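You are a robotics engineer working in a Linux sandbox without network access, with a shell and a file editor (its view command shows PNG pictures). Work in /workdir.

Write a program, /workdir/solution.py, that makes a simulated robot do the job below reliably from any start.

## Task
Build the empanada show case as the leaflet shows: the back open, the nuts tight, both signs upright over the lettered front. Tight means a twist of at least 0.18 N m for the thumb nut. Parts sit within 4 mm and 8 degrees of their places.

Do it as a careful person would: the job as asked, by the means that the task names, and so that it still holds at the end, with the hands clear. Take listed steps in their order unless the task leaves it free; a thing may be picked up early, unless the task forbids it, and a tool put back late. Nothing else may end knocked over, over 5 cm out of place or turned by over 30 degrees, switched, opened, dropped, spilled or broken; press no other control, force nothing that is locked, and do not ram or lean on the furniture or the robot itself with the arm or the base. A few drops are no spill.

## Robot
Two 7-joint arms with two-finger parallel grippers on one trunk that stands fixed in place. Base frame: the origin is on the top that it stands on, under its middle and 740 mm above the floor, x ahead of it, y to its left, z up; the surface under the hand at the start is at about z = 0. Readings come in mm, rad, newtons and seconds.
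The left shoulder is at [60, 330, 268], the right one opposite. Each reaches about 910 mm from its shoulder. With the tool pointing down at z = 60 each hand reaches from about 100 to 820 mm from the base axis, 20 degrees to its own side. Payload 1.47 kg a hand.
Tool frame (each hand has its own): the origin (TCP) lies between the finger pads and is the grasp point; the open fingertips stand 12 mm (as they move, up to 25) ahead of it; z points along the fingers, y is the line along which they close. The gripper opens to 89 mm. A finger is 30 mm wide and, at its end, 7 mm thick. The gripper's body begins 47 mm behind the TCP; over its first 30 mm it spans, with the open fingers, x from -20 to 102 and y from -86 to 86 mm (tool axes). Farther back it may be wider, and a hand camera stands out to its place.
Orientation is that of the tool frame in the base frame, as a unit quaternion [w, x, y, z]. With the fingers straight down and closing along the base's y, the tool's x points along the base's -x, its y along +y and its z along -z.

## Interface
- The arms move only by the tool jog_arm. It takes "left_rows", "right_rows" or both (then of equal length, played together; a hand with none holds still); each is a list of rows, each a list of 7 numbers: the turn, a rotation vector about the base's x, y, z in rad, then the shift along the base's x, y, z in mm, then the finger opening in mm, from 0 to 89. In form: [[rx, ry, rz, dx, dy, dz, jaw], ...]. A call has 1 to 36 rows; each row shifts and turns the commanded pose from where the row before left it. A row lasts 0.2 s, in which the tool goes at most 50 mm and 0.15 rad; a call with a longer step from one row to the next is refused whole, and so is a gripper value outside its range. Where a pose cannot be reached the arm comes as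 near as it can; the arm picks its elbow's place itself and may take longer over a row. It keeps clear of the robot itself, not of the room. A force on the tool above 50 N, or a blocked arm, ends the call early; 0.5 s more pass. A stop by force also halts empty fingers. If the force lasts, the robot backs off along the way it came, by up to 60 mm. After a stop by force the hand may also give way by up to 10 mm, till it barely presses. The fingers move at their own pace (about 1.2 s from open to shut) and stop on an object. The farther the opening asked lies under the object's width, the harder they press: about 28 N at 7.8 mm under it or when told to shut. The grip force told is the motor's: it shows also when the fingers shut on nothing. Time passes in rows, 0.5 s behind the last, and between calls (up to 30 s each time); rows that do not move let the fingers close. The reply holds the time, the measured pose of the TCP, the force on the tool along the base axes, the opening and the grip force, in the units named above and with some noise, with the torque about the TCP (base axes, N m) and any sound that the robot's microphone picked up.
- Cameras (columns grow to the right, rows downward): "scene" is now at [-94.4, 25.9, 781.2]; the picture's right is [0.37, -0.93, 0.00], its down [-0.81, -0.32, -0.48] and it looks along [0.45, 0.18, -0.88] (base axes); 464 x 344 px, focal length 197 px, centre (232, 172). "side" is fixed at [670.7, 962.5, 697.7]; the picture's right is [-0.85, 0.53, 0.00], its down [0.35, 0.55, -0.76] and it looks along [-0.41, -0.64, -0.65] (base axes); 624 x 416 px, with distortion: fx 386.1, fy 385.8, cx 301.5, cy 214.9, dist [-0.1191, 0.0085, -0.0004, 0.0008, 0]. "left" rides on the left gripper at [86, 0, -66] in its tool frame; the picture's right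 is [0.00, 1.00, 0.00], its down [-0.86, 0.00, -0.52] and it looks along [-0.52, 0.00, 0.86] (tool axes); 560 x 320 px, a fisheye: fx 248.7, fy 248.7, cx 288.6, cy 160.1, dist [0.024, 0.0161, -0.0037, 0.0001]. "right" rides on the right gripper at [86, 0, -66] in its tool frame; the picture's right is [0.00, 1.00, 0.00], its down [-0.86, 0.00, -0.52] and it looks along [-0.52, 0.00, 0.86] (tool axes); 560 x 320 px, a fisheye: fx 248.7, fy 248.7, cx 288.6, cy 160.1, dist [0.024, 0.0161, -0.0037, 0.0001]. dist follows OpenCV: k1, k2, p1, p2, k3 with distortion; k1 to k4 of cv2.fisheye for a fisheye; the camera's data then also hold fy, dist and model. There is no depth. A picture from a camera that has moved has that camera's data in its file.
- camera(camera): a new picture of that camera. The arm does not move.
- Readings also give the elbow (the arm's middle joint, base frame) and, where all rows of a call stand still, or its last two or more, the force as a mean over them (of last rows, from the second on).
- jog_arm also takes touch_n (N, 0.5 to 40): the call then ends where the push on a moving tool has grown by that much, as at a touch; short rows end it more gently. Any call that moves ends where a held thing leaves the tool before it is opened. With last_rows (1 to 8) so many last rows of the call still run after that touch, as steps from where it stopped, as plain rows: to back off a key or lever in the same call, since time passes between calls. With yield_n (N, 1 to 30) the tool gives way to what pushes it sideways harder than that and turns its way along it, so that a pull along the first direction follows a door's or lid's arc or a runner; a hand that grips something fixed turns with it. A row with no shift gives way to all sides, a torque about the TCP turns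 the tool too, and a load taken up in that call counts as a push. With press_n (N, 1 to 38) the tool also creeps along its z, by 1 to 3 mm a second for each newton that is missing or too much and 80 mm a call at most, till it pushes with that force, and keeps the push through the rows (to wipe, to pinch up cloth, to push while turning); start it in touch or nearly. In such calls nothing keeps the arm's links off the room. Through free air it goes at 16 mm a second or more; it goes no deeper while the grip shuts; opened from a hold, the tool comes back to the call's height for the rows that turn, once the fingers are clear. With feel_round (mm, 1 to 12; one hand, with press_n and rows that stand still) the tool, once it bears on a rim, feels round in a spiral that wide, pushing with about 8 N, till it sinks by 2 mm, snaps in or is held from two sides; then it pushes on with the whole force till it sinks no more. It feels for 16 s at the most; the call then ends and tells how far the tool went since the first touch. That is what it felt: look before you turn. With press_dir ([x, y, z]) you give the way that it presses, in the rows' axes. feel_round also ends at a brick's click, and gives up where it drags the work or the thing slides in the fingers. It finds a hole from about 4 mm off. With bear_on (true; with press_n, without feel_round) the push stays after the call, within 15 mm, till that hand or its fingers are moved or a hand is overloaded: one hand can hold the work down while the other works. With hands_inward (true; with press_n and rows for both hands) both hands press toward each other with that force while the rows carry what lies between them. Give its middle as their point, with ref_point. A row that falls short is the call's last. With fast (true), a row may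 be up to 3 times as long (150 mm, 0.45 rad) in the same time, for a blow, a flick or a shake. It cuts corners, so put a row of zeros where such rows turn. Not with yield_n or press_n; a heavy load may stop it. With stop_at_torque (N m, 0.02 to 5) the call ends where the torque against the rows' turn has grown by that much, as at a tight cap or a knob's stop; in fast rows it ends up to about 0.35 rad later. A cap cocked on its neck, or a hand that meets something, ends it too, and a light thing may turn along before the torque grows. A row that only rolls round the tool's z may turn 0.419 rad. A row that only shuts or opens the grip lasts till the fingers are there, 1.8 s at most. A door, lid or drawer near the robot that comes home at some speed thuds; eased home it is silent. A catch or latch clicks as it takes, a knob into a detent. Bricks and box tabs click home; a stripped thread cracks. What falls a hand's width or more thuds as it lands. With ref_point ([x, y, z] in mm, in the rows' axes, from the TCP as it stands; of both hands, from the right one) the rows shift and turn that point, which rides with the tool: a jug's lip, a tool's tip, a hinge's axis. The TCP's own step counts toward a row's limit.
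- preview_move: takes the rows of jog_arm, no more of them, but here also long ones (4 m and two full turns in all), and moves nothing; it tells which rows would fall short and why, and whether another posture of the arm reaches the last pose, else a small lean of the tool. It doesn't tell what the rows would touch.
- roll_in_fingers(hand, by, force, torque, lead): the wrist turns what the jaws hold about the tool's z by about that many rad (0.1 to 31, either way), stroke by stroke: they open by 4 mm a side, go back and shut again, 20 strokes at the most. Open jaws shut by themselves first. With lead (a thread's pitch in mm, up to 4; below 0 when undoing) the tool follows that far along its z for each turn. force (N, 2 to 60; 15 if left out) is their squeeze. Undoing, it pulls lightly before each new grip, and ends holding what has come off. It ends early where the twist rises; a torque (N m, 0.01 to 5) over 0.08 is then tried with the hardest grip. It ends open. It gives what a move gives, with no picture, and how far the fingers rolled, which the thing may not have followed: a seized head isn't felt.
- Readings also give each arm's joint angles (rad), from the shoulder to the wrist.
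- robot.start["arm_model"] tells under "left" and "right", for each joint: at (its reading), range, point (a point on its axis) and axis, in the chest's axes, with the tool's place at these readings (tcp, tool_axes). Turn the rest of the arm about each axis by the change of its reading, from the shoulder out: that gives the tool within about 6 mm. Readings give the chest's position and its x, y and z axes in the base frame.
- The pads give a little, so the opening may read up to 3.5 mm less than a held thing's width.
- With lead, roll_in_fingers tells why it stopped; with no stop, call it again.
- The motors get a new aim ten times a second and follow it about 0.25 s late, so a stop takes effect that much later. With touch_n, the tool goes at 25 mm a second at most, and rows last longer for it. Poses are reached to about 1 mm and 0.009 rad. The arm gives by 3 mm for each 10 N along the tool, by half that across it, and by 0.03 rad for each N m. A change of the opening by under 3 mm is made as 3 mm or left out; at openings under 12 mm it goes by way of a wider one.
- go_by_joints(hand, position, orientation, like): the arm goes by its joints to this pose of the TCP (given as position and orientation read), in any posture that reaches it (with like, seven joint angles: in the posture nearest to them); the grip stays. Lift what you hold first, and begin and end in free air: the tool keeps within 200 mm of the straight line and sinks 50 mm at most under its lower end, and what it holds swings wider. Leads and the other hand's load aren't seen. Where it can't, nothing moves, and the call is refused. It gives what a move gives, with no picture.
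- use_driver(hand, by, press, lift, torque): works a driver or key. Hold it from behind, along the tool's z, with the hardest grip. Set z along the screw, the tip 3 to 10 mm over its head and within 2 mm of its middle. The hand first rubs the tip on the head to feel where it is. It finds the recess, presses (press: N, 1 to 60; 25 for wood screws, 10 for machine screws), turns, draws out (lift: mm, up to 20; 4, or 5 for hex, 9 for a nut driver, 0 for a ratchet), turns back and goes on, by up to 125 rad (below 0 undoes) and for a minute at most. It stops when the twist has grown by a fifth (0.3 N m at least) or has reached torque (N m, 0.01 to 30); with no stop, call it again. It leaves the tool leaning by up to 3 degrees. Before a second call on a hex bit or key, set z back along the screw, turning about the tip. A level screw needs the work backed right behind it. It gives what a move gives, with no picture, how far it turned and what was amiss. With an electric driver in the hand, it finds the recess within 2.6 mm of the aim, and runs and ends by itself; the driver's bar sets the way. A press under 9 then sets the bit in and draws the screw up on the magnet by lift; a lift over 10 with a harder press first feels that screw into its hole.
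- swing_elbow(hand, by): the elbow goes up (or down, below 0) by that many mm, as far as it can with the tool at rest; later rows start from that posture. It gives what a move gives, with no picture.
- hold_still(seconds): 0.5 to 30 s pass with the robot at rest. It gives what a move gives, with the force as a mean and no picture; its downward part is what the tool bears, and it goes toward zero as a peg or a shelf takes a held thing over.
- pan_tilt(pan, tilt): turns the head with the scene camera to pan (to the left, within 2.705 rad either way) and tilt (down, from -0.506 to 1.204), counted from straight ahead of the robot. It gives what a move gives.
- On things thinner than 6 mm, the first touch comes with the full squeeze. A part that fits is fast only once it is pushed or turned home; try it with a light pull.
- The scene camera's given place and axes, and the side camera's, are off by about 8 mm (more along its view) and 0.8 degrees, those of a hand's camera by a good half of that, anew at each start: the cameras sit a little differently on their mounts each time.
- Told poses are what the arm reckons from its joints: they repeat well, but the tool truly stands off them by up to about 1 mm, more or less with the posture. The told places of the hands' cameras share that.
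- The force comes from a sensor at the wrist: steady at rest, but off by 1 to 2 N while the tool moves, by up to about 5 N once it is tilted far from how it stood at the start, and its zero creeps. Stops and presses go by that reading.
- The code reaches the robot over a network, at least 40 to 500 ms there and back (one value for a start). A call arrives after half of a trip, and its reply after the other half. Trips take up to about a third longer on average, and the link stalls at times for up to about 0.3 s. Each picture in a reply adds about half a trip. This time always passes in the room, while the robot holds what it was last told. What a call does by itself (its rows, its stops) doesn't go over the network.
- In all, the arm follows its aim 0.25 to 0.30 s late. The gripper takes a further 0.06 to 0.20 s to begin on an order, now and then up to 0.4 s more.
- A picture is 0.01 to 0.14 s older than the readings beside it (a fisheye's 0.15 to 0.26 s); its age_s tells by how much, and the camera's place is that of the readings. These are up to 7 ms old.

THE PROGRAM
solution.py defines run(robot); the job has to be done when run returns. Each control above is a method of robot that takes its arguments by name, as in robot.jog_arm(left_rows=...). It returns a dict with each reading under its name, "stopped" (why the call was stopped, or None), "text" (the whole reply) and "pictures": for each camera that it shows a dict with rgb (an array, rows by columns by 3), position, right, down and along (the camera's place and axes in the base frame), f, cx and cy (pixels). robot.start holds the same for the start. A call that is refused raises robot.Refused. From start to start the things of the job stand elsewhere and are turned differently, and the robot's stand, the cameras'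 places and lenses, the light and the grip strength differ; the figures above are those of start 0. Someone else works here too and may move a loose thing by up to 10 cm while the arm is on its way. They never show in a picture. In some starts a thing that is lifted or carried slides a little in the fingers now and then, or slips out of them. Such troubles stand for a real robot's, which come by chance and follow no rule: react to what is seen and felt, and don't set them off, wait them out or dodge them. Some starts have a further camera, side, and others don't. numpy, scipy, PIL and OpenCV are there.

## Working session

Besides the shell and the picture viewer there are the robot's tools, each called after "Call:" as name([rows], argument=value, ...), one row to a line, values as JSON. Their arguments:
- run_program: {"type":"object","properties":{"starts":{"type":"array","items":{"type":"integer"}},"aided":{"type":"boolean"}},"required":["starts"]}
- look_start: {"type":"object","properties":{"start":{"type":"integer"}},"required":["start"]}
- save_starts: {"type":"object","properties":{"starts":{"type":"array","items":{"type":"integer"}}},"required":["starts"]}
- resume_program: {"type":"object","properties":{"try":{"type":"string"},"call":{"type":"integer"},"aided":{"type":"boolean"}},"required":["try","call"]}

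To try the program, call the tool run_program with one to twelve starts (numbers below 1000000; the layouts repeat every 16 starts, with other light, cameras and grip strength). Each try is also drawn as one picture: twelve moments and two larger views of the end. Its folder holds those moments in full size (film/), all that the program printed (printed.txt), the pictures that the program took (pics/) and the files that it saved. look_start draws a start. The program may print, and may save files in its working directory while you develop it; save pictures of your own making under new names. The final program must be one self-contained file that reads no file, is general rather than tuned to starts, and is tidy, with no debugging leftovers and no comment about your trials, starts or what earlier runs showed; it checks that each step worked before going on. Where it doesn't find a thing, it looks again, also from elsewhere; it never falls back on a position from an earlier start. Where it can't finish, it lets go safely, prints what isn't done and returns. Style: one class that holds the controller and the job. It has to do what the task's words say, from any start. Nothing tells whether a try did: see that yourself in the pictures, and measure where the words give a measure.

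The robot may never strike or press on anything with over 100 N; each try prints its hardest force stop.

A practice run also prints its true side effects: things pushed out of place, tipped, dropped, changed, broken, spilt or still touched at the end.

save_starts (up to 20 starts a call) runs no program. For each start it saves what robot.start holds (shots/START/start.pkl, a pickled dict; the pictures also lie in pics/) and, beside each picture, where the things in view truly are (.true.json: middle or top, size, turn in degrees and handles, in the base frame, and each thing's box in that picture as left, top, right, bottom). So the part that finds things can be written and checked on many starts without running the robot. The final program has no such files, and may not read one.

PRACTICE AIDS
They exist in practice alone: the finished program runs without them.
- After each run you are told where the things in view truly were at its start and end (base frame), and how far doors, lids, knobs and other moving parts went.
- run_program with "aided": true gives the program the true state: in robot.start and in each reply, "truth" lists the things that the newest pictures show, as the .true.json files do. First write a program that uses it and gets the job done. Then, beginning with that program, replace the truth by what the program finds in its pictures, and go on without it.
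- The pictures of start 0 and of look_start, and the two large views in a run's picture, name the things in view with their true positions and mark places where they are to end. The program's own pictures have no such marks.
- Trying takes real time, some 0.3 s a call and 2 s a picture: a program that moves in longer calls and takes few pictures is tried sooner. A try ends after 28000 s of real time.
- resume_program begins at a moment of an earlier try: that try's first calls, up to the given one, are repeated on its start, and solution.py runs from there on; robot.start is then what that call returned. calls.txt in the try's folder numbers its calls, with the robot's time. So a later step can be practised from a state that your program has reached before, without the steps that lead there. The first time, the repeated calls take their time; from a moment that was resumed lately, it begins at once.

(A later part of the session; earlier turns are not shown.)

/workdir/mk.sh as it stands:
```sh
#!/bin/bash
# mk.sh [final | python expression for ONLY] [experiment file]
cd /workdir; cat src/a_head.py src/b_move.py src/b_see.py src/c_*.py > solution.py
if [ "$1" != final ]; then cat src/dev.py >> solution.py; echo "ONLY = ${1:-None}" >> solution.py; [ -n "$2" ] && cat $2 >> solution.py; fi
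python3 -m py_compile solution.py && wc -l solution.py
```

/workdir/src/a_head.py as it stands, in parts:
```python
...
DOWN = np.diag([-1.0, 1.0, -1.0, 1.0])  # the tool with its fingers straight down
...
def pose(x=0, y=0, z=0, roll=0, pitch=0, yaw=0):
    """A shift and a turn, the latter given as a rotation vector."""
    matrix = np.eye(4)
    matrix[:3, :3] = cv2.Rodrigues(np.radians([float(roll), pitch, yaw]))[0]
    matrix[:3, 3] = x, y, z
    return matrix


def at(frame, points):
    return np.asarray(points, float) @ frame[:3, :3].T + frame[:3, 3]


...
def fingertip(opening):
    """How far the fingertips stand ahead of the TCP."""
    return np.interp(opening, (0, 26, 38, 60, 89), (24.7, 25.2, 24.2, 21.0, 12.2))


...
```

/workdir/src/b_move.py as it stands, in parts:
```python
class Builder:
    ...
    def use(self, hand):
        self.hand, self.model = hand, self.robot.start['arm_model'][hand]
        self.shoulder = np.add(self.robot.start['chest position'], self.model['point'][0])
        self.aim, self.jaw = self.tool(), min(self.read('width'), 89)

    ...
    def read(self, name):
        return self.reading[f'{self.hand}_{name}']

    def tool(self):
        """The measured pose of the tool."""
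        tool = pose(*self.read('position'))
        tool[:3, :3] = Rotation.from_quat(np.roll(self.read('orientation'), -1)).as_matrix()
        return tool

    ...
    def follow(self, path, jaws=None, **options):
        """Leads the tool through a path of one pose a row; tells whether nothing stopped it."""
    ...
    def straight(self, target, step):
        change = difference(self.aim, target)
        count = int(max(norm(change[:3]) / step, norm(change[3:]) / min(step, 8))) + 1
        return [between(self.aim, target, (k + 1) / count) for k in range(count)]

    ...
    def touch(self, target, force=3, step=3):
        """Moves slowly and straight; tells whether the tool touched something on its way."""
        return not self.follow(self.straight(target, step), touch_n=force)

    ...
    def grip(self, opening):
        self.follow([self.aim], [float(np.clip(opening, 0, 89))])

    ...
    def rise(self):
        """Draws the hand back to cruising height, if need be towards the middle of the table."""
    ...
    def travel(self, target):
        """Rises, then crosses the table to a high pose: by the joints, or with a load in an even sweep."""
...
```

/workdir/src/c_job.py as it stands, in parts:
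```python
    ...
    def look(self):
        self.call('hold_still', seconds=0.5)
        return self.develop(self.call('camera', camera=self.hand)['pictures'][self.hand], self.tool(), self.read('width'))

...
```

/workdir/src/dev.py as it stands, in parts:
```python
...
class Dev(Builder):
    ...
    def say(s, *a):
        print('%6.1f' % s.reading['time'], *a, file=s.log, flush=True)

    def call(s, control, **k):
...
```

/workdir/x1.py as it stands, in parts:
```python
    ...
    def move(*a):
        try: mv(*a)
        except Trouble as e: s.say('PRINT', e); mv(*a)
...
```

```bash
cd /workdir && ./lg runs/024_start0/log.txt | awk '/station/{f=1} f' | grep -E "^ *[0-9.]* [a-zA-Z]|press|stop|heard|^ *[0-9.]* (9|2[0-9]) " | grep -v go_b | sed -E "s/'press_dir[^]]*\]//" | cut -c1-200 | head -120
```

```text
 110.2 station [405.8 315.2 0. ] 87.02627711404257
 115.2 fit#44 long pane v14 q0.77 [208.4 503.9] d [-0.4 -0.8 -0.2] vs truth [0.4 -0.1] -0.3 z8 tilt 0
 118.0 fit#45 long pane v15 q0.68 [208.4 503.1] d [0.7 0.4 0. ] vs truth [0.4 -0.9] -0.3 z8 tilt 0
 137.6 PANE [409.0,376.0,2.0] 177.0 90
 137.6 MODE press 0 75 55 [60.9 -0.1 2. ]
 145.1 10 t2 [412.6 441.7 29.3] tw-21 w 30.0 F [-0.3 -0.3 0.8] T [0.04,-0.05,0.01] stop 10: TOUCH
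 145.1 table at 1.4225206492346878
 148.3 8 t2.5 [411.6 424. 29.3] tw-18 w 30.4 F [0.3 0.9 -0.1] T [0.06,0.0,-0.01] stop 8: TOUCH
 148.3 stop at True [117.1 -0.2 1.4]
 153.5 22 {'press_n': 4,,'bear_on': True} [409.1 372. 108.1] tw-10 w 30.0 F [0.1 0. 0.3] T [0.01,0.02,-0.01]
 153.5 at [51.5 -0.3 79.6] [76.5 -0.1 91.5]
 154.6 PANE [408.0,374.0,2.0] 177.0 90
 157.2 9 [407.8 352.3 137. ] tw-7 w 30.0 F [0.2 -0.3 -0.1] T [-0.01,0.02,-0.03]
 157.2 top [25.5 -0.1 110.4] wanted [31.6 -0.1 114.3]
 158.3 PANE [408.0,374.0,2.0] 177.0 90
 161.2 pushed False
 162.3 PANE [408.0,374.0,2.0] 177.0 90
 165.4 PANE [408.0,374.0,2.0] 177.0 90
 167.0 GRIPPED False
 173.3 PANE [408.0,374.0,2.0] 177.0 90
 173.3 MODE stiff 0 75 55 [58.9 0.8 2. ]
 180.7 10 t2 [411.8 440. 29. ] tw-20 w 30.0 F [0. -0.1 0.7] T [-0.01,-0.02,0.0] stop 10: TOUCH
 180.7 table at 1.1219764630222073
 183.8 7 t2.5 [410.6 423.4 29.3] tw-18 w 30.0 F [0. 1.2 0. ] T [0.06,-0.04,-0.01] stop 7: TOUCH
 183.8 stop at True [116.5 0.8 1.4]
 188.6 20 [409.1 395.5 119.1] tw-13 w 30.0 F [-0.2 -0.4 0.3] T [0.05,-0.01,0.01]
 188.6 at [75. 0.8 90.6] [75.9 0.8 91.2]
 189.7 PANE [407.0,374.0,2.0] 177.0 90
 192.3 9 [406.5 357.7 139.8] tw-7 w 30.0 F [0.1 -0.5 0.2] T [0.04,0.0,-0.02]
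 192.3 top [30.7 1.4 113.3] wanted [31. 0.8 114. ]
 193.4 PANE [407.0,374.0,2.0] 177.0 90
 196.2 pushed False
 197.3 PANE [407.0,374.0,2.0] 177.0 90
 200.2 PANE [407.0,374.0,2.0] 177.0 90
 201.8 GRIPPED False
 207.4 PANE [407.0,374.0,2.0] 177.0 90
 207.4 MODE press 1 75 55 [58.8 1.8 2. ]
 214.7 10 t2 [410.7 439.5 29.4] tw-20 w 30.0 F [0. -0.4 0.5] T [0.05,0.0,-0.01] stop 10: TOUCH
 214.7 table at 1.4738475381154785
 217.8 7 t2.5 [409.6 423.6 30.4] tw-18 w 30.0 F [0.4 0.8 -0.6] T [0.04,0.03,0.0] stop 7: TOUCH
 217.8 stop at True [116.5 1.8 2.5]
 222.9 22 {'press_n': 4,,'bear_on': True} [406.6 369.5 108.3] tw-10 w 30.0 F [0. -0.5 0.3] T [0.07,0.0,-0.01]
 222.9 at [49.1 1.9 79.7] [75.1 1.8 92.2]
 224.0 PANE [405.0,373.0,2.0] 177.0 90
 226.6 9 [405.6 350.5 137.9] tw-6 w 30.0 F [0.2 -0.4 0.1] T [0.02,0.02,-0.03]
 226.6 top [23.5 2. 111.4] wanted [30. 1.8 114.6]
 227.7 PANE [405.0,373.0,2.0] 177.0 90
 230.6 pushed False
 231.7 PANE [405.0,373.0,2.0] 177.0 90
 234.8 PANE [405.0,373.0,2.0] 177.0 90
 236.4 GRIPPED False
 242.8 PANE [405.0,373.0,2.0] 177.0 90
 242.8 MODE stiff2 0 75 55 [57.7 3.8 2. ]
 250.3 10 t2 [408.7 439.1 29.2] tw-20 w 30.0 F [0.3 -0.3 0.7] T [0.05,0.01,-0.01] stop 10: TOUCH
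 250.3 table at 1.3220340565991187
 253.4 7 t2.5 [408.2 423. 29.2] tw-18 w 30.0 F [0.2 1.1 -0.4] T [0.04,0.03,-0.01] stop 7: TOUCH
 253.4 stop at True [116. 3.2 1.3]
 258.2 20 [406.4 394.5 118. ] tw-13 w 30.0 F [-0.1 -0.2 0.3] T [0.04,-0.01,0.01]
 258.2 at [74. 3.5 89.4] [75.4 3.8 91.4]
 259.3 PANE [405.0,373.0,2.0] 177.0 90
 261.9 9 [404.3 356.5 139.3] tw-8 w 30.0 F [0.3 -0.2 0.1] T [0.01,0.03,-0.04]
 261.9 top [29.5 3.5 112.7] wanted [30.5 3.8 114.2]
 263.0 PANE [405.0,373.0,2.0] 177.0 90
 265.9 pushed False
 267.0 PANE [405.0,373.0,2.0] 177.0 90
 269.9 PANE [405.0,373.0,2.0] 177.0 90
 271.3 GRIPPED False
 277.0 PANE [405.0,373.0,2.0] 177.0 90
 277.0 MODE press 0 80 45 [57.7 3.8 2. ]
 284.4 10 t2 [408.4 438.5 29.2] tw-20 w 30.0 F [0.1 -0.2 0.2] T [0.01,0.0,0.0] stop 10: TOUCH
 284.4 table at 1.306023145063783
 287.5 7 t2.5 [408.2 423.3 29.1] tw-18 w 30.0 F [-0.2 0.7 0. ] T [0.05,-0.04,0.02] stop 7: TOUCH
 287.5 stop at True [116.2 3.2 1.2]
 292.6 22 {'press_n': 4,,'bear_on': True} [405.3 367.2 109. ] tw-9 w 30.0 F [-0.1 -0.4 0. ] T [0.03,0.0,-0.01]
 292.6 at [50.6 3. 80. ] [75.6 3.8 91.4]
 293.7 PANE [405.0,373.0,2.0] 177.0 90
 296.3 9 [402.6 336.5 140.5] case[-141.2 -4.3] tw-4 w 30.0 F [-0.1 -0.3 0.1] T [0.03,-0.01,0.01]
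 296.3 top [14.2 4.4 112.3] wanted [20.7 3.8 116.3]
 297.4 PANE [405.0,373.0,2.0] 177.0 90
 300.3 pushed False
 301.4 PANE [405.0,373.0,2.0] 177.0 90
 304.8 PANE [405.0,373.0,2.0] 177.0 90
 306.4 GRIPPED False
 313.0 PANE [405.0,373.0,2.0] 177.0 90
 313.0 MODE press 0 65 65 [57.7 3.8 2. ]
 320.5 10 t2 [408.8 439.5 29. ] tw-20 w 30.0 F [0.1 -0.2 0.5] T [0.02,-0.01,-0.01] stop 10: TOUCH
 320.5 table at 1.0899381593015605
 323.8 7 t2.5 [407.8 422.7 29.3] tw-18 w 30.0 F [0.1 1.1 -0.3] T [0.0,0.01,-0.02] stop 7: TOUCH
 323.8 stop at True [115.5 3.6 1.4]
 328.9 22 {'press_n': 4,,'bear_on': True} [405.2 375.1 106. ] tw-10 w 30.0 F [-0.1 -0.4 0. ] T [0.02,0.0,-0.01]
 328.9 at [48.7 3.7 79.2] [74.9 3.8 91.2]
 330.1 PANE [403.0,372.0,2.0] 177.0 90
 332.7 9 [405.7 373.4 127.1] tw-10 w 30.0 F [0.1 -0.8 0.2] T [0.06,0.02,-0.03]
 332.7 top [42. 3. 102.9] wanted [49.2 3.8 107.3]
 333.8 PANE [403.0,372.0,2.0] 177.0 90
 336.6 pushed False
 337.7 PANE [403.0,372.0,2.0] 177.0 90
 341.1 PANE [403.0,372.0,2.0] 177.0 90
 342.8 GRIPPED False
 347.8 END
```

```bash
cd /workdir && grep -n "jog_arm" runs/024_start0/calls.txt | sed -n '30,48p' | cut -c1-120; cat > x3.py <<'E'

def job(s):
    s.use('left'); s.case = pose(399.5, 195.3, 0, yaw=-92.97); s.white = np.array([200., 200, 200])
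    def where():
        s.look(); t = [t for t in s.truth if t['name'] == 'long pane']; return t[0] if t else None
    st = s.case @ pose(yaw=180) @ pose(120)
    s.rise()
    # gap, lean, yaw of the hand, contact point in the tool's frame
    for name, gap, lean, yaw, pt in (('pad15', 30, 15, 90, (0, 15)), ('pad6', 60, 6, 90, (0, 30)), ('pad3.5', 89, 3.5, 90, (0, 44.5)), ('back0', 30, 0, 90, (0, -22)), ('back-10', 30, -10, 90, (0, -22)),
                                     ('side0', 30, 0, 0, (15, 0)), ('side3', 30, 3, 0, (15, 0)), ('side-10', 30, -10, 0, (15, 0))):
        base = pose(yaw=yaw + 180 * (yaw == 90)) @ DOWN
        off = at(inv(base), [0, 0, 0])
        d = (pt[1] if yaw == 90 else -pt[0])
        def posed(u, z): return st @ pose(u, 0, z, pitch=lean) @ pose(-d, 0, fingertip(gap)) @ base
        def corner(tool): return at(inv(st) @ tool @ inv(base), [d, 0, -fingertip(gap)])
        s.travel(pose(z=250) @ posed(135, 30)); s.grip(gap); s.move(posed(135, 15))
        s.touch(posed(135, -4), 2, 2); z = corner(s.tool())[2] + 0.3
        s.move(posed(135, z)); hit = s.touch(posed(108, z), 2.5, 3); u0 = corner(s.tool()); s.say('CASE', name, 'stop at', hit, u0, 'aim', corner(s.aim))
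        for a, q in ((0, 0.7), (0, 1.4), (0.7, 1.4), (1.4, 1.4), (2.5, 1.5), (5, 1.7), (10, 2)):
            a = np.radians(a)
            s.follow([posed(u0[0] - 118 + (118 - q) * np.cos(a), z + 118 * np.sin(a))] * 3)
            F = np.array(s.read('ft_force')) @ st[:3, :3]; s.say('STEP', corner(s.tool())[[0, 2]], 'F', F[[0, 2]], 'w', s.read('width'))
        t = where(); s.say('RESULT', t and (t['foot_top_z'], t['tilt'], at(inv(st), t['centre'])))
        s.follow(s.straight(posed(135, 25), 5)); s.rise()
Dev.run = job
E
./mk.sh None x3.py
```

```text
82:82 142.6 s jog_arm
83:83 145.1 s jog_arm
84:84 146.1 s jog_arm
85:85 148.3 s jog_arm
86:86 153.5 s jog_arm
89:89 157.2 s jog_arm
92:92 161.2 s jog_arm
95:95 164.3 s jog_arm
98:98 167.0 s jog_arm
99:99 168.3 s jog_arm
100:100 170.1 s jog_arm
101:101 171.0 s jog_arm
107:107 176.3 s jog_arm
108:108 178.1 s jog_arm
109:109 180.7 s jog_arm
110:110 181.7 s jog_arm
111:111 183.8 s jog_arm
112:112 188.6 s jog_arm
115:115 192.3 s jog_arm
1242 solution.py
```

Call:
resume_program(try="024_start0", call=81, aided=true)

```text
start 0: the program ran to its end; ended at 343 s after 137 calls; force stops 0; side effects: none; picture: runs/025_start0/film.png
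truly, at the start (base frame, mm): show case base middle [400.0, 195.0, 84.0], turned -93.0 degrees; tea light middle [331.0, 29.0, 8.0], turned -100.0 degrees; tea light middle [449.0, 29.0, 8.0], turned -87.0 degrees; warming tray middle [391.0, -110.0, 10.0], turned -112.0 degrees; slotted post middle [130.0, -38.0, 68.0], turned -79.0 degrees; slotted post middle [141.0, -97.0, 68.0], turned -79.0 degrees; slotted post middle [152.0, -156.0, 68.0], turned -79.0 degrees; slotted post middle [164.0, -215.0, 68.0], turned -79.0 degrees; long pane middle [208.0, 504.0, 67.0], turned -121.0 degrees; short pane middle [146.0, 488.0, 67.0], turned -121.0 degrees; short pane middle [154.0, 589.0, 67.0], turned -121.0 degrees; show case roof middle [456.0, 511.0, 17.0], turned -103.0 degrees; black flavour sign middle [189.0, 78.0, 30.0], turned -63.0 degrees; yellow flavour sign middle [232.0, 100.0, 30.0], turned -63.0 degrees; thumb nut middle [102.0, 246.0, 7.0], turned -112.0 degrees; thumb nut middle [252.0, 221.0, 7.0], turned -89.0 degrees
truly, at the end (base frame, mm): show case base middle [400.0, 195.0, 84.0], turned -93.0 degrees; tea light middle [331.0, 29.0, 8.0], turned -100.0 degrees; tea light middle [449.0, 29.0, 8.0], turned -87.0 degrees; warming tray middle [391.0, -110.0, 10.0], turned -112.0 degrees; slotted post middle [130.0, -38.0, 68.0], turned -79.0 degrees; slotted post middle [141.0, -97.0, 68.0], turned -79.0 degrees; slotted post middle [152.0, -156.0, 68.0], turned -79.0 degrees; slotted post middle [164.0, -215.0, 68.0], turned -79.0 degrees; long pane middle [410.0, 374.0, 2.0], turned 177.0 degrees; short pane middle [146.0, 488.0, 67.0], turned -121.0 degrees; short pane middle [154.0, 588.0, 67.0], turned -121.0 degrees; show case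 roof middle [455.0, 641.0, 17.0], turned -103.0 degrees; black flavour sign middle [189.0, 78.0, 30.0], turned -63.0 degrees; yellow flavour sign middle [232.0, 100.0, 30.0], turned -63.0 degrees; thumb nut middle [102.0, 246.0, 7.0], turned -112.0 degrees; thumb nut middle [252.0, 221.0, 7.0], turned -89.0 degrees
built 0
end 343.3 []
```

```bash
cd /workdir && ./lg runs/025*/log.txt | grep -E "CASE|STEP|RESULT|PRINT" | cut -c7-120
```

```text
 CASE pad15 stop at True [117.1 -0.2 1.4] aim [117. -0. 1.4]
 STEP [117.1 1.4] F [1. 0.1] w 30.4
 STEP [117. 1.4] F [2.4 0. ] w 30.4
 STEP [116.8 2.5] F [3. -0.6] w 30.8
 STEP [116.7 4.6] F [2.8 -0.4] w 30.8
 STEP [116.8 7. ] F [2.8 -0.5] w 30.8
 STEP [116.2 12. ] F [2.9 -0.3] w 30.8
 STEP [113.6 21.9] F [-0.3 -0.2] w 30.0
 RESULT ([0.0,4.0],90,array([59. ,-0.2,2. ]))
 CASE pad6 stop at True [117.3 0.9 0.4] aim [117.3 0. 0.7]
 STEP [117.3 0.4] F [2.8 0.2] w 60.8
 STEP [117.3 0.4] F [2.8 0.1] w 60.8
 STEP [117.3 2. ] F [2.9 -0.5] w 60.8
 STEP [117.3 3.1] F [2.8 -0.5] w 60.8
 STEP [117. 5.6] F [2.8 -1. ] w 60.8
 STEP [114.8 10.9] F [-0.1 0.1] w 60.0
 STEP [113.8 21.2] F [-0.3 -0.2] w 60.0
 RESULT ([0.0,4.0],90,array([59. ,-0.2,2. ]))
 CASE pad3.5 stop at True [117.6 0.2 0.4] aim [117.6 -0. 0.4]
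 STEP [117.6 0.4] F [2.4 0. ] w 88.8
 STEP [117.6 0.5] F [3.2 -0.8] w 88.8
 STEP [117.7 1.8] F [3.3 -0.8] w 88.8
 STEP [117.6 2.7] F [3.2 -0.6] w 88.8
 STEP [117.6 5.8] F [3.1 -0.5] w 88.8
 STEP [117.3 11. ] F [4.4 -0.3] w 88.8
 STEP [113.4 21.1] F [0. 0.] w 88.8
 RESULT ([0.0,4.0],90,array([59. ,-0.2,2. ]))
 CASE back0 stop at True [117.8 1.1 0.2] aim [117.8 -0. 0.2]
 STEP [117.2 -0. ] F [1.4 0. ] w 29.6
 STEP [116.7 -0.1] F [1.7 0.1] w 29.6
 STEP [116.7 1.8] F [1.5 -0.4] w 29.6
 STEP [116.4 3.5] F [1.7 -0.6] w 29.6
 STEP [115.9 4.9] F [1.8 -0.3] w 29.6
 STEP [115.4 10.6] F [1.6 -0.4] w 29.6
 STEP [113.2 20.3] F [0.5 0. ] w 30.0
 RESULT ([0.0,4.0],90,array([59. ,-1.2,2. ]))
 CASE back-10 stop at True [118.3 0.9 -0.1] aim [118.2 -0. 0.1]
 STEP [118.1 -0.2] F [1.7 -0.3] w 29.6
 STEP [117.4 -0.2] F [2. -0.6] w 29.6
 STEP [117.4 1.5] F [2. -0.9] w 29.6
 STEP [117.1 2.9] F [1.9 -0.6] w 29.6
 STEP [117.3 5. ] F [1.8 -0.7] w 29.6
 STEP [116.6 10.2] F [1.6 -0.6] w 29.6
 STEP [114.2 20.4] F [0.2 -0.1] w 30.0
 RESULT ([0.0,4.0],90,array([59.1,-2.2,2. ]))
 CASE side0 stop at True [117.8 -0.2 -0.1] aim [117.8 0. 0.2]
 STEP [117.7 -0.1] F [0.1 -0.3] w 30.0
 STEP [117.8 0. ] F [2.5 -0.6] w 29.6
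 STEP [117.9 1.6] F [2.9 -0.5] w 29.6
 STEP [117.8 3.2] F [2.7 -0.5] w 29.6
 STEP [117.8 5.2] F [2.5 -0.5] w 29.6
 STEP [117.6 10.7] F [4.2 -0.4] w 30.0
 STEP [113.9 20.5] F [-0.2 -0.2] w 30.0
 RESULT ([0.0,4.0],90,array([59. ,-0.2,2. ]))
 CASE side3 stop at True [117.7 0. 1.9] aim [117.8 -0. 2. ]
 STEP [117.8 1.8] F [0. -0.2] w 30.0
 STEP [117.7 1.9] F [2.8 -0.6] w 29.6
 STEP [117.6 3.3] F [2.7 -0.7] w 30.0
 STEP [117.6 4.7] F [2.8 -0.8] w 30.0
 STEP [117.4 7.2] F [2.4 -0.5] w 30.0
 STEP [117.3 12.2] F [3.9 -0.4] w 30.0
 STEP [113.6 22. ] F [-0.3 -0.1] w 30.0
 RESULT ([0.0,4.0],90,array([59. ,-1.2,2. ]))
 CASE side-10 stop at True [118.2 0.4 0.3] aim [118.2 0. 0.1]
 STEP [118.2 0.3] F [2. 0.1] w 30.0
 STEP [118.2 0.3] F [2.3 0.2] w 30.0
 STEP [118.2 1.3] F [3. -0.6] w 30.0
 STEP [118.1 3.3] F [2.9 -0.5] w 30.0
 STEP [118. 5.8] F [2.9 -0.6] w 30.0
 STEP [117.7 10.7] F [4.3 -0.2] w 30.0
 STEP [113.9 20.4] F [-0.2 -0.1] w 30.0
 RESULT ([0.0,4.0],90,array([59. ,-1.2,2. ]))
```

```bash
cd /workdir && python3 - <<'E'
s=open('x3.py').read()
a=s.index("for name, gap"); b=s.index("        base = pose")
s=s[:a]+"""for name, gap, lean, yaw, pt, plan in (('side0', 30, 0, 0, (15, 0), [(0, 1.4), (3, 1.4), (3, 1.4), (3, 1.4), (3, 1.4), (3, 1.4), (3, 1.4)]),
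            ('side0', 30, 0, 0, (15, 0), [(0, 1.4), (5, 1.4), (7, 1.4), (9, 1.4), (12, 1.4), (20, 1.4), (30, 1.4)]),
            ('side0', 30, 0, 0, (15, 0), [(0, 1.4), (20, 1.4), (40, 1.4)]),
            ('pad15', 30, 15, 90, (0, 15), [(0, 1.4), (3, 1.4), (3, 1.4), (3, 1.4), (3, 1.4), (3, 1.4)]),
            ('pad15', 30, 15, 90, (0, 15), [(0, 2.4), (20, 2.4), (40, 2.4)])):
"""+s[b:]
a=s.index("        for a, q in"); b=s.index("        s.follow(s.straight(posed(135, 25)")
s=s[:a]+"""        last = 0
        for a, q in plan:
            aa = np.radians(np.linspace(last, a, int(abs(a - last) / 4) + 2)[1:]); last = a
            s.follow([posed(u0[0] - 118 + (118 - q) * np.cos(a), z + 118 * np.sin(a)) for a in aa])
            F = np.array(s.read('ft_force')) @ st[:3, :3]; s.call('camera', camera='scene'); t = [t for t in s.truth if t['name'] == 'long pane']
            s.say('STEP', corner(s.tool())[[0, 2]], 'F', F[[0, 2]], 'w', s.read('width'), t and (t[0]['foot_top_z'], t[0]['tilt']))
"""+s[b:]
open('x3.py','w').write(s)
E
./mk.sh None x3.py
```

```text
1246 solution.py
```

Call:
resume_program(try="024_start0", call=81, aided=true)

```text
start 0: the program ran to its end; ended at 255 s after 93 calls; force stops 0; side effects: none; picture: runs/026_start0/film.png
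truly, at the start (base frame, mm): show case base middle [400.0, 195.0, 84.0], turned -93.0 degrees; tea light middle [331.0, 29.0, 8.0], turned -100.0 degrees; tea light middle [449.0, 29.0, 8.0], turned -87.0 degrees; warming tray middle [391.0, -110.0, 10.0], turned -112.0 degrees; slotted post middle [130.0, -38.0, 68.0], turned -79.0 degrees; slotted post middle [141.0, -97.0, 68.0], turned -79.0 degrees; slotted post middle [152.0, -156.0, 68.0], turned -79.0 degrees; slotted post middle [164.0, -215.0, 68.0], turned -79.0 degrees; long pane middle [208.0, 504.0, 67.0], turned -121.0 degrees; short pane middle [146.0, 488.0, 67.0], turned -121.0 degrees; short pane middle [154.0, 589.0, 67.0], turned -121.0 degrees; show case roof middle [456.0, 511.0, 17.0], turned -103.0 degrees; black flavour sign middle [189.0, 78.0, 30.0], turned -63.0 degrees; yellow flavour sign middle [232.0, 100.0, 30.0], turned -63.0 degrees; thumb nut middle [102.0, 246.0, 7.0], turned -112.0 degrees; thumb nut middle [252.0, 221.0, 7.0], turned -89.0 degrees
truly, at the end (base frame, mm): show case base middle [400.0, 195.0, 84.0], turned -93.0 degrees; tea light middle [331.0, 29.0, 8.0], turned -100.0 degrees; tea light middle [449.0, 29.0, 8.0], turned -87.0 degrees; warming tray middle [391.0, -110.0, 10.0], turned -112.0 degrees; slotted post middle [130.0, -38.0, 68.0], turned -79.0 degrees; slotted post middle [141.0, -97.0, 68.0], turned -79.0 degrees; slotted post middle [152.0, -156.0, 68.0], turned -79.0 degrees; slotted post middle [164.0, -215.0, 68.0], turned -79.0 degrees; long pane middle [406.0, 374.0, 2.0], turned 177.0 degrees; short pane middle [146.0, 488.0, 67.0], turned -121.0 degrees; short pane middle [154.0, 588.0, 67.0], turned -121.0 degrees; show case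 roof middle [455.0, 641.0, 17.0], turned -103.0 degrees; black flavour sign middle [189.0, 78.0, 30.0], turned -63.0 degrees; yellow flavour sign middle [232.0, 100.0, 30.0], turned -63.0 degrees; thumb nut middle [102.0, 246.0, 7.0], turned -112.0 degrees; thumb nut middle [252.0, 221.0, 7.0], turned -89.0 degrees
built 0
end 254.5 []
```

```bash
cd /workdir && ./lg runs/026*/log.txt | grep -E "CASE|STEP|RESULT|PRINT" | cut -c1-120
```

```text
 153.0 CASE side0 stop at True [117.7 -0.3 0.6] aim [117.6 -0. 0.3]
 154.0 STEP [117.7 0.7] F [3. -0.4] w 30.0 ([0.0,4.0],90)
 155.0 STEP [117.8 6.3] F [3.2 -0.6] w 30.0 ([0.0,10.0],87)
 156.1 STEP [117.8 6.3] F [3.1 -0.4] w 30.0 ([0.0,10.0],87)
 157.1 STEP [117.8 6.3] F [3.1 -0.6] w 30.0 ([0.0,10.0],87)
 158.1 STEP [117.8 6.3] F [2.9 -0.6] w 30.0 ([0.0,10.0],87)
 159.2 STEP [117.8 6.3] F [3.1 -0.5] w 30.0 ([0.0,10.0],87)
 160.2 STEP [117.8 6.2] F [3.2 -0.3] w 30.0 ([0.0,10.0],87)
 173.8 CASE side0 stop at True [117.8 -0.3 0. ] aim [117.8 0. 0.1]
 174.8 STEP [117.7 0.1] F [2.9 -0.7] w 30.0 ([0.0,4.0],90)
 176.0 STEP [117.7 10.7] F [2.9 -0.6] w 30.0 ([0.0,14.0],85)
 178.0 STEP [116.2 14.6] F [-0.1 0.2] w 30.0 ([0.0,4.0],90)
 179.8 STEP [115.3 18.8] F [-0.2 -0.2] w 30.0 ([0.0,4.0],90)
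 180.8 STEP [114. 24.6] F [-0.1 -0.1] w 30.0 ([0.0,4.0],90)
 182.2 STEP [109.9 40.6] F [-0.1 -0.2] w 30.0 ([0.0,4.0],90)
 183.8 STEP [100.9 58.6] F [-0.2 -0.1] w 30.0 ([0.0,4.0],90)
 198.2 CASE side0 stop at True [117.8 -0. -0.1] aim [117.9 0. -0.1]
 199.2 STEP [117.9 -0. ] F [2.8 -0.5] w 30.0 ([0.0,4.0],90)
 201.2 STEP [108.8 40.5] F [0. -0.1] w 30.0 ([0.0,4.0],90)
 203.2 STEP [88.8 75.9] F [0.1 -0.1] w 30.0 ([0.0,4.0],90)
 223.8 CASE pad15 stop at True [117. 0.1 1.3] aim [117. -0. 1.7]
 224.8 STEP [116.8 1.3] F [2.4 0.2] w 30.4 ([0.0,4.0],90)
 225.8 STEP [116.8 7.6] F [2.8 -0.7] w 30.8 ([0.0,10.0],87)
 226.8 STEP [116.7 7.8] F [3. -0.5] w 30.8 ([0.0,10.0],87)
 227.8 STEP [116.7 7.8] F [2.8 -0.4] w 30.8 ([0.0,10.0],87)
 228.8 STEP [116.7 7.8] F [3.1 -0.5] w 30.8 ([0.0,10.0],87)
 229.8 STEP [116.7 7.8] F [3. -0.5] w 30.8 ([0.0,10.0],87)
 243.6 CASE pad15 stop at True [116.8 -0.4 1.7] aim [116.8 0. 1.4]
 244.6 STEP [116.3 1.7] F [4. -0.1] w 30.8 ([0.0,4.0],90)
 246.6 STEP [107.5 41.7] F [-0.4 -0.1] w 30.0 ([0.0,4.0],90)
 248.6 STEP [87.7 77.2] F [-0.2 -0.2] w 30.0 ([0.0,4.0],90)
```

```bash
cd /workdir && python3 - <<'E'
s=open('x3.py').read()
a=s.index("for name, gap"); b=s.index("        base = pose")
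s=s[:a]+"""for name, gap, lean, yaw, pt, plan in (('side0', 30, 0, 0, (15, 0), [(0, 3), (4, 3), (5, 3), (6, 3), (7, 3), (8, 3), (10, 3), (14, 3), (25, 3)]),
            ('flush', 30, 0, 0, (15, 0), [(0, 2), (4, 2), (6, 2), (8, 2), (10, 2), (14, 2), (25, 2)]),
            ('pad15', 30, 15, 90, (0, 15), [(0, 4), (4, 4), (6, 4), (8, 4), (10, 4), (14, 4), (25, 4), (40, 4)])):
"""+s[b:]
s=s.replace("def posed(u, z): return st @ pose(u, 0, z, pitch=lean)","def posed(u, z): return st @ pose(u, 0, z, pitch=lean - (name == 'flush') * np.degrees(np.arctan2(z, u)) * (u < 120))")
s=s.replace("t[0]['tilt']))","t[0]['tilt'], at(inv(st), t[0]['centre'])), 'aim', corner(s.aim)[[0, 2]])")
open('x3.py','w').write(s)
E
./mk.sh None x3.py
```

```text
1244 solution.py
```

Call:
resume_program(try="024_start0", call=81, aided=true)

```text
start 0: the program ran to its end; ended at 220 s after 73 calls; force stops 0; side effects: none; picture: runs/027_start0/film.png
truly, at the start (base frame, mm): show case base middle [400.0, 195.0, 84.0], turned -93.0 degrees; tea light middle [331.0, 29.0, 8.0], turned -100.0 degrees; tea light middle [449.0, 29.0, 8.0], turned -87.0 degrees; warming tray middle [391.0, -110.0, 10.0], turned -112.0 degrees; slotted post middle [130.0, -38.0, 68.0], turned -79.0 degrees; slotted post middle [141.0, -97.0, 68.0], turned -79.0 degrees; slotted post middle [152.0, -156.0, 68.0], turned -79.0 degrees; slotted post middle [164.0, -215.0, 68.0], turned -79.0 degrees; long pane middle [208.0, 504.0, 67.0], turned -121.0 degrees; short pane middle [146.0, 488.0, 67.0], turned -121.0 degrees; short pane middle [154.0, 589.0, 67.0], turned -121.0 degrees; show case roof middle [456.0, 511.0, 17.0], turned -103.0 degrees; black flavour sign middle [189.0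, 78.0, 30.0], turned -63.0 degrees; yellow flavour sign middle [232.0, 100.0, 30.0], turned -63.0 degrees; thumb nut middle [102.0, 246.0, 7.0], turned -112.0 degrees; thumb nut middle [252.0, 221.0, 7.0], turned -89.0 degrees
truly, at the end (base frame, mm): show case base middle [400.0, 194.0, 84.0], turned -93.0 degrees; tea light middle [331.0, 29.0, 8.0], turned -100.0 degrees; tea light middle [449.0, 29.0, 8.0], turned -87.0 degrees; warming tray middle [391.0, -110.0, 10.0], turned -112.0 degrees; slotted post middle [130.0, -38.0, 68.0], turned -79.0 degrees; slotted post middle [141.0, -97.0, 68.0], turned -79.0 degrees; slotted post middle [152.0, -156.0, 68.0], turned -79.0 degrees; slotted post middle [164.0, -215.0, 68.0], turned -79.0 degrees; long pane middle [407.0, 373.0, 2.0], turned 177.0 degrees; short pane middle [146.0, 488.0, 67.0], turned -121.0 degrees; short pane middle [154.0, 588.0, 67.0], turned -121.0 degrees; show case roof middle [455.0, 641.0, 17.0], turned -103.0 degrees; black flavour sign middle [189.0, 78.0, 30.0], turned -63.0 degrees; yellow flavour sign middle [232.0, 100.0, 30.0], turned -63.0 degrees; thumb nut middle [102.0, 246.0, 7.0], turned -112.0 degrees; thumb nut middle [252.0, 221.0, 7.0], turned -89.0 degrees
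built 0
end 220.3 []
```

```bash
cd /workdir && ./lg runs/027*/log.txt | grep -E "CASE|STEP|RESULT|PRINT" | cut -c1-140
```

```text
 152.9 CASE side0 stop at True [117.7 0.2 0.5] aim [117.6 -0. 0.2]
 153.9 STEP [117.6 0.6] F [4.8 -0.5] w 30.0 ([0.0,4.0],90,array([59. ,-0.2,2. ])) aim [114.7 0.2]
 155.1 STEP [117.8 8.5] F [6.6 -0.3] w 30.0 ([0.0,12.0],86,array([59. ,-0.2,6. ])) aim [114.4 8.5]
 156.1 STEP [117.6 10.8] F [6.9 0. ] w 30.0 ([0.0,14.0],85,array([59. ,-0.2,7. ])) aim [114.2 10.5]
 157.1 STEP [116.9 12.9] F [6. -0.3] w 30.0 ([0.0,15.0],85,array([58. ,-0.3,7. ])) aim [114. 12.6]
 158.1 STEP [114. 14.] F [-1.1 0. ] w 30.0 ([0.0,4.0],90,array([58. ,-0.3,2. ])) aim [113.8 14.6]
 159.2 STEP [114.2 16.4] F [0. 0.] w 30.0 ([0.0,4.0],90,array([58. ,-0.3,2. ])) aim [113.5 16.7]
 160.2 STEP [113.1 20.4] F [0.2 0. ] w 30.0 ([0.0,4.0],90,array([58. ,-0.3,2. ])) aim [112.9 20.7]
 161.4 STEP [111.8 28.4] F [0.1 -0.1] w 30.0 ([0.0,4.0],90,array([58. ,-0.3,2. ])) aim [111.2 28.8]
 162.8 STEP [103.9 49.7] F [0.3 0. ] w 30.0 ([0.0,4.0],90,array([58. ,-0.3,2. ])) aim [103.9 50.1]
 177.1 CASE flush stop at True [117.2 -0.8 0.2] aim [117.3 0. 0.5]
 178.1 STEP [117.1 0.2] F [4.7 -0.6] w 30.4 ([0.0,4.0],90,array([58. ,-0.3,2. ])) aim [115.2 0.5]
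 179.3 STEP [117.2 8. ] F [4.8 -0.4] w 30.0 ([0.0,12.0],86,array([58. ,-0.3,6. ])) aim [114.9 8.7]
 180.3 STEP [116.7 12.4] F [4.1 -0.3] w 30.0 ([0.0,14.0],85,array([58. ,-0.3,7. ])) aim [114.6 12.8]
 181.3 STEP [113.9 17.1] F [-0.4 -0.3] w 30.0 ([0.0,4.0],90,array([57.9,0.7,2. ])) aim [114.1 16.9]
 182.3 STEP [113.7 20.3] F [-0.5 -0.2] w 30.0 ([0.0,4.0],90,array([57.9,0.7,2. ])) aim [113.5 20.9]
 183.6 STEP [112.3 29.3] F [-0.1 0.1] w 30.0 ([0.0,4.0],90,array([57.9,0.7,2. ])) aim [111.8 29. ]
 185.0 STEP [104.5 50.4] F [-0. -0.3] w 30.0 ([0.0,4.0],90,array([57.9,0.7,2. ])) aim [104.3 50.3]
 204.9 CASE pad15 stop at True [116.2 -0. 1.4] aim [116.1 -0. 1.6]
 205.9 STEP [115.1 1.2] F [6.6 -0.5] w 31.2 ([0.0,4.0],90,array([57.9,0.7,2. ])) aim [112.2 1.6]
 207.1 STEP [115.2 10.3] F [5.9 -0.3] w 31.2 ([0.0,13.0],86,array([58. ,-0.3,6. ])) aim [111.9 9.8]
 208.2 STEP [110.6 13.9] F [-0.1 0.1] w 30.0 ([0.0,4.0],90,array([57.8,1.7,2. ])) aim [111.6 13.9]
 209.2 STEP [111.2 18.3] F [-0.2 -0.4] w 30.0 ([0.0,4.0],90,array([57.8,1.7,2. ])) aim [111.1 18. ]
 210.2 STEP [109.9 22.3] F [-0.1 -0.2] w 30.0 ([0.0,4.0],90,array([57.8,1.7,2. ])) aim [110.5 22.1]
 211.4 STEP [109.1 30.4] F [0.1 -0.3] w 30.0 ([0.0,4.0],90,array([57.8,1.7,2. ])) aim [108.8 30.2]
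 212.8 STEP [101.3 51.4] F [0. -0.1] w 30.0 ([0.0,4.0],90,array([57.8,1.7,2. ])) aim [101.5 51.5]
 214.5 STEP [85.7 77.5] F [-0. 0.] w 30.0 ([0.0,4.0],90,array([57.8,1.7,2. ])) aim [85.5 77.5]
```

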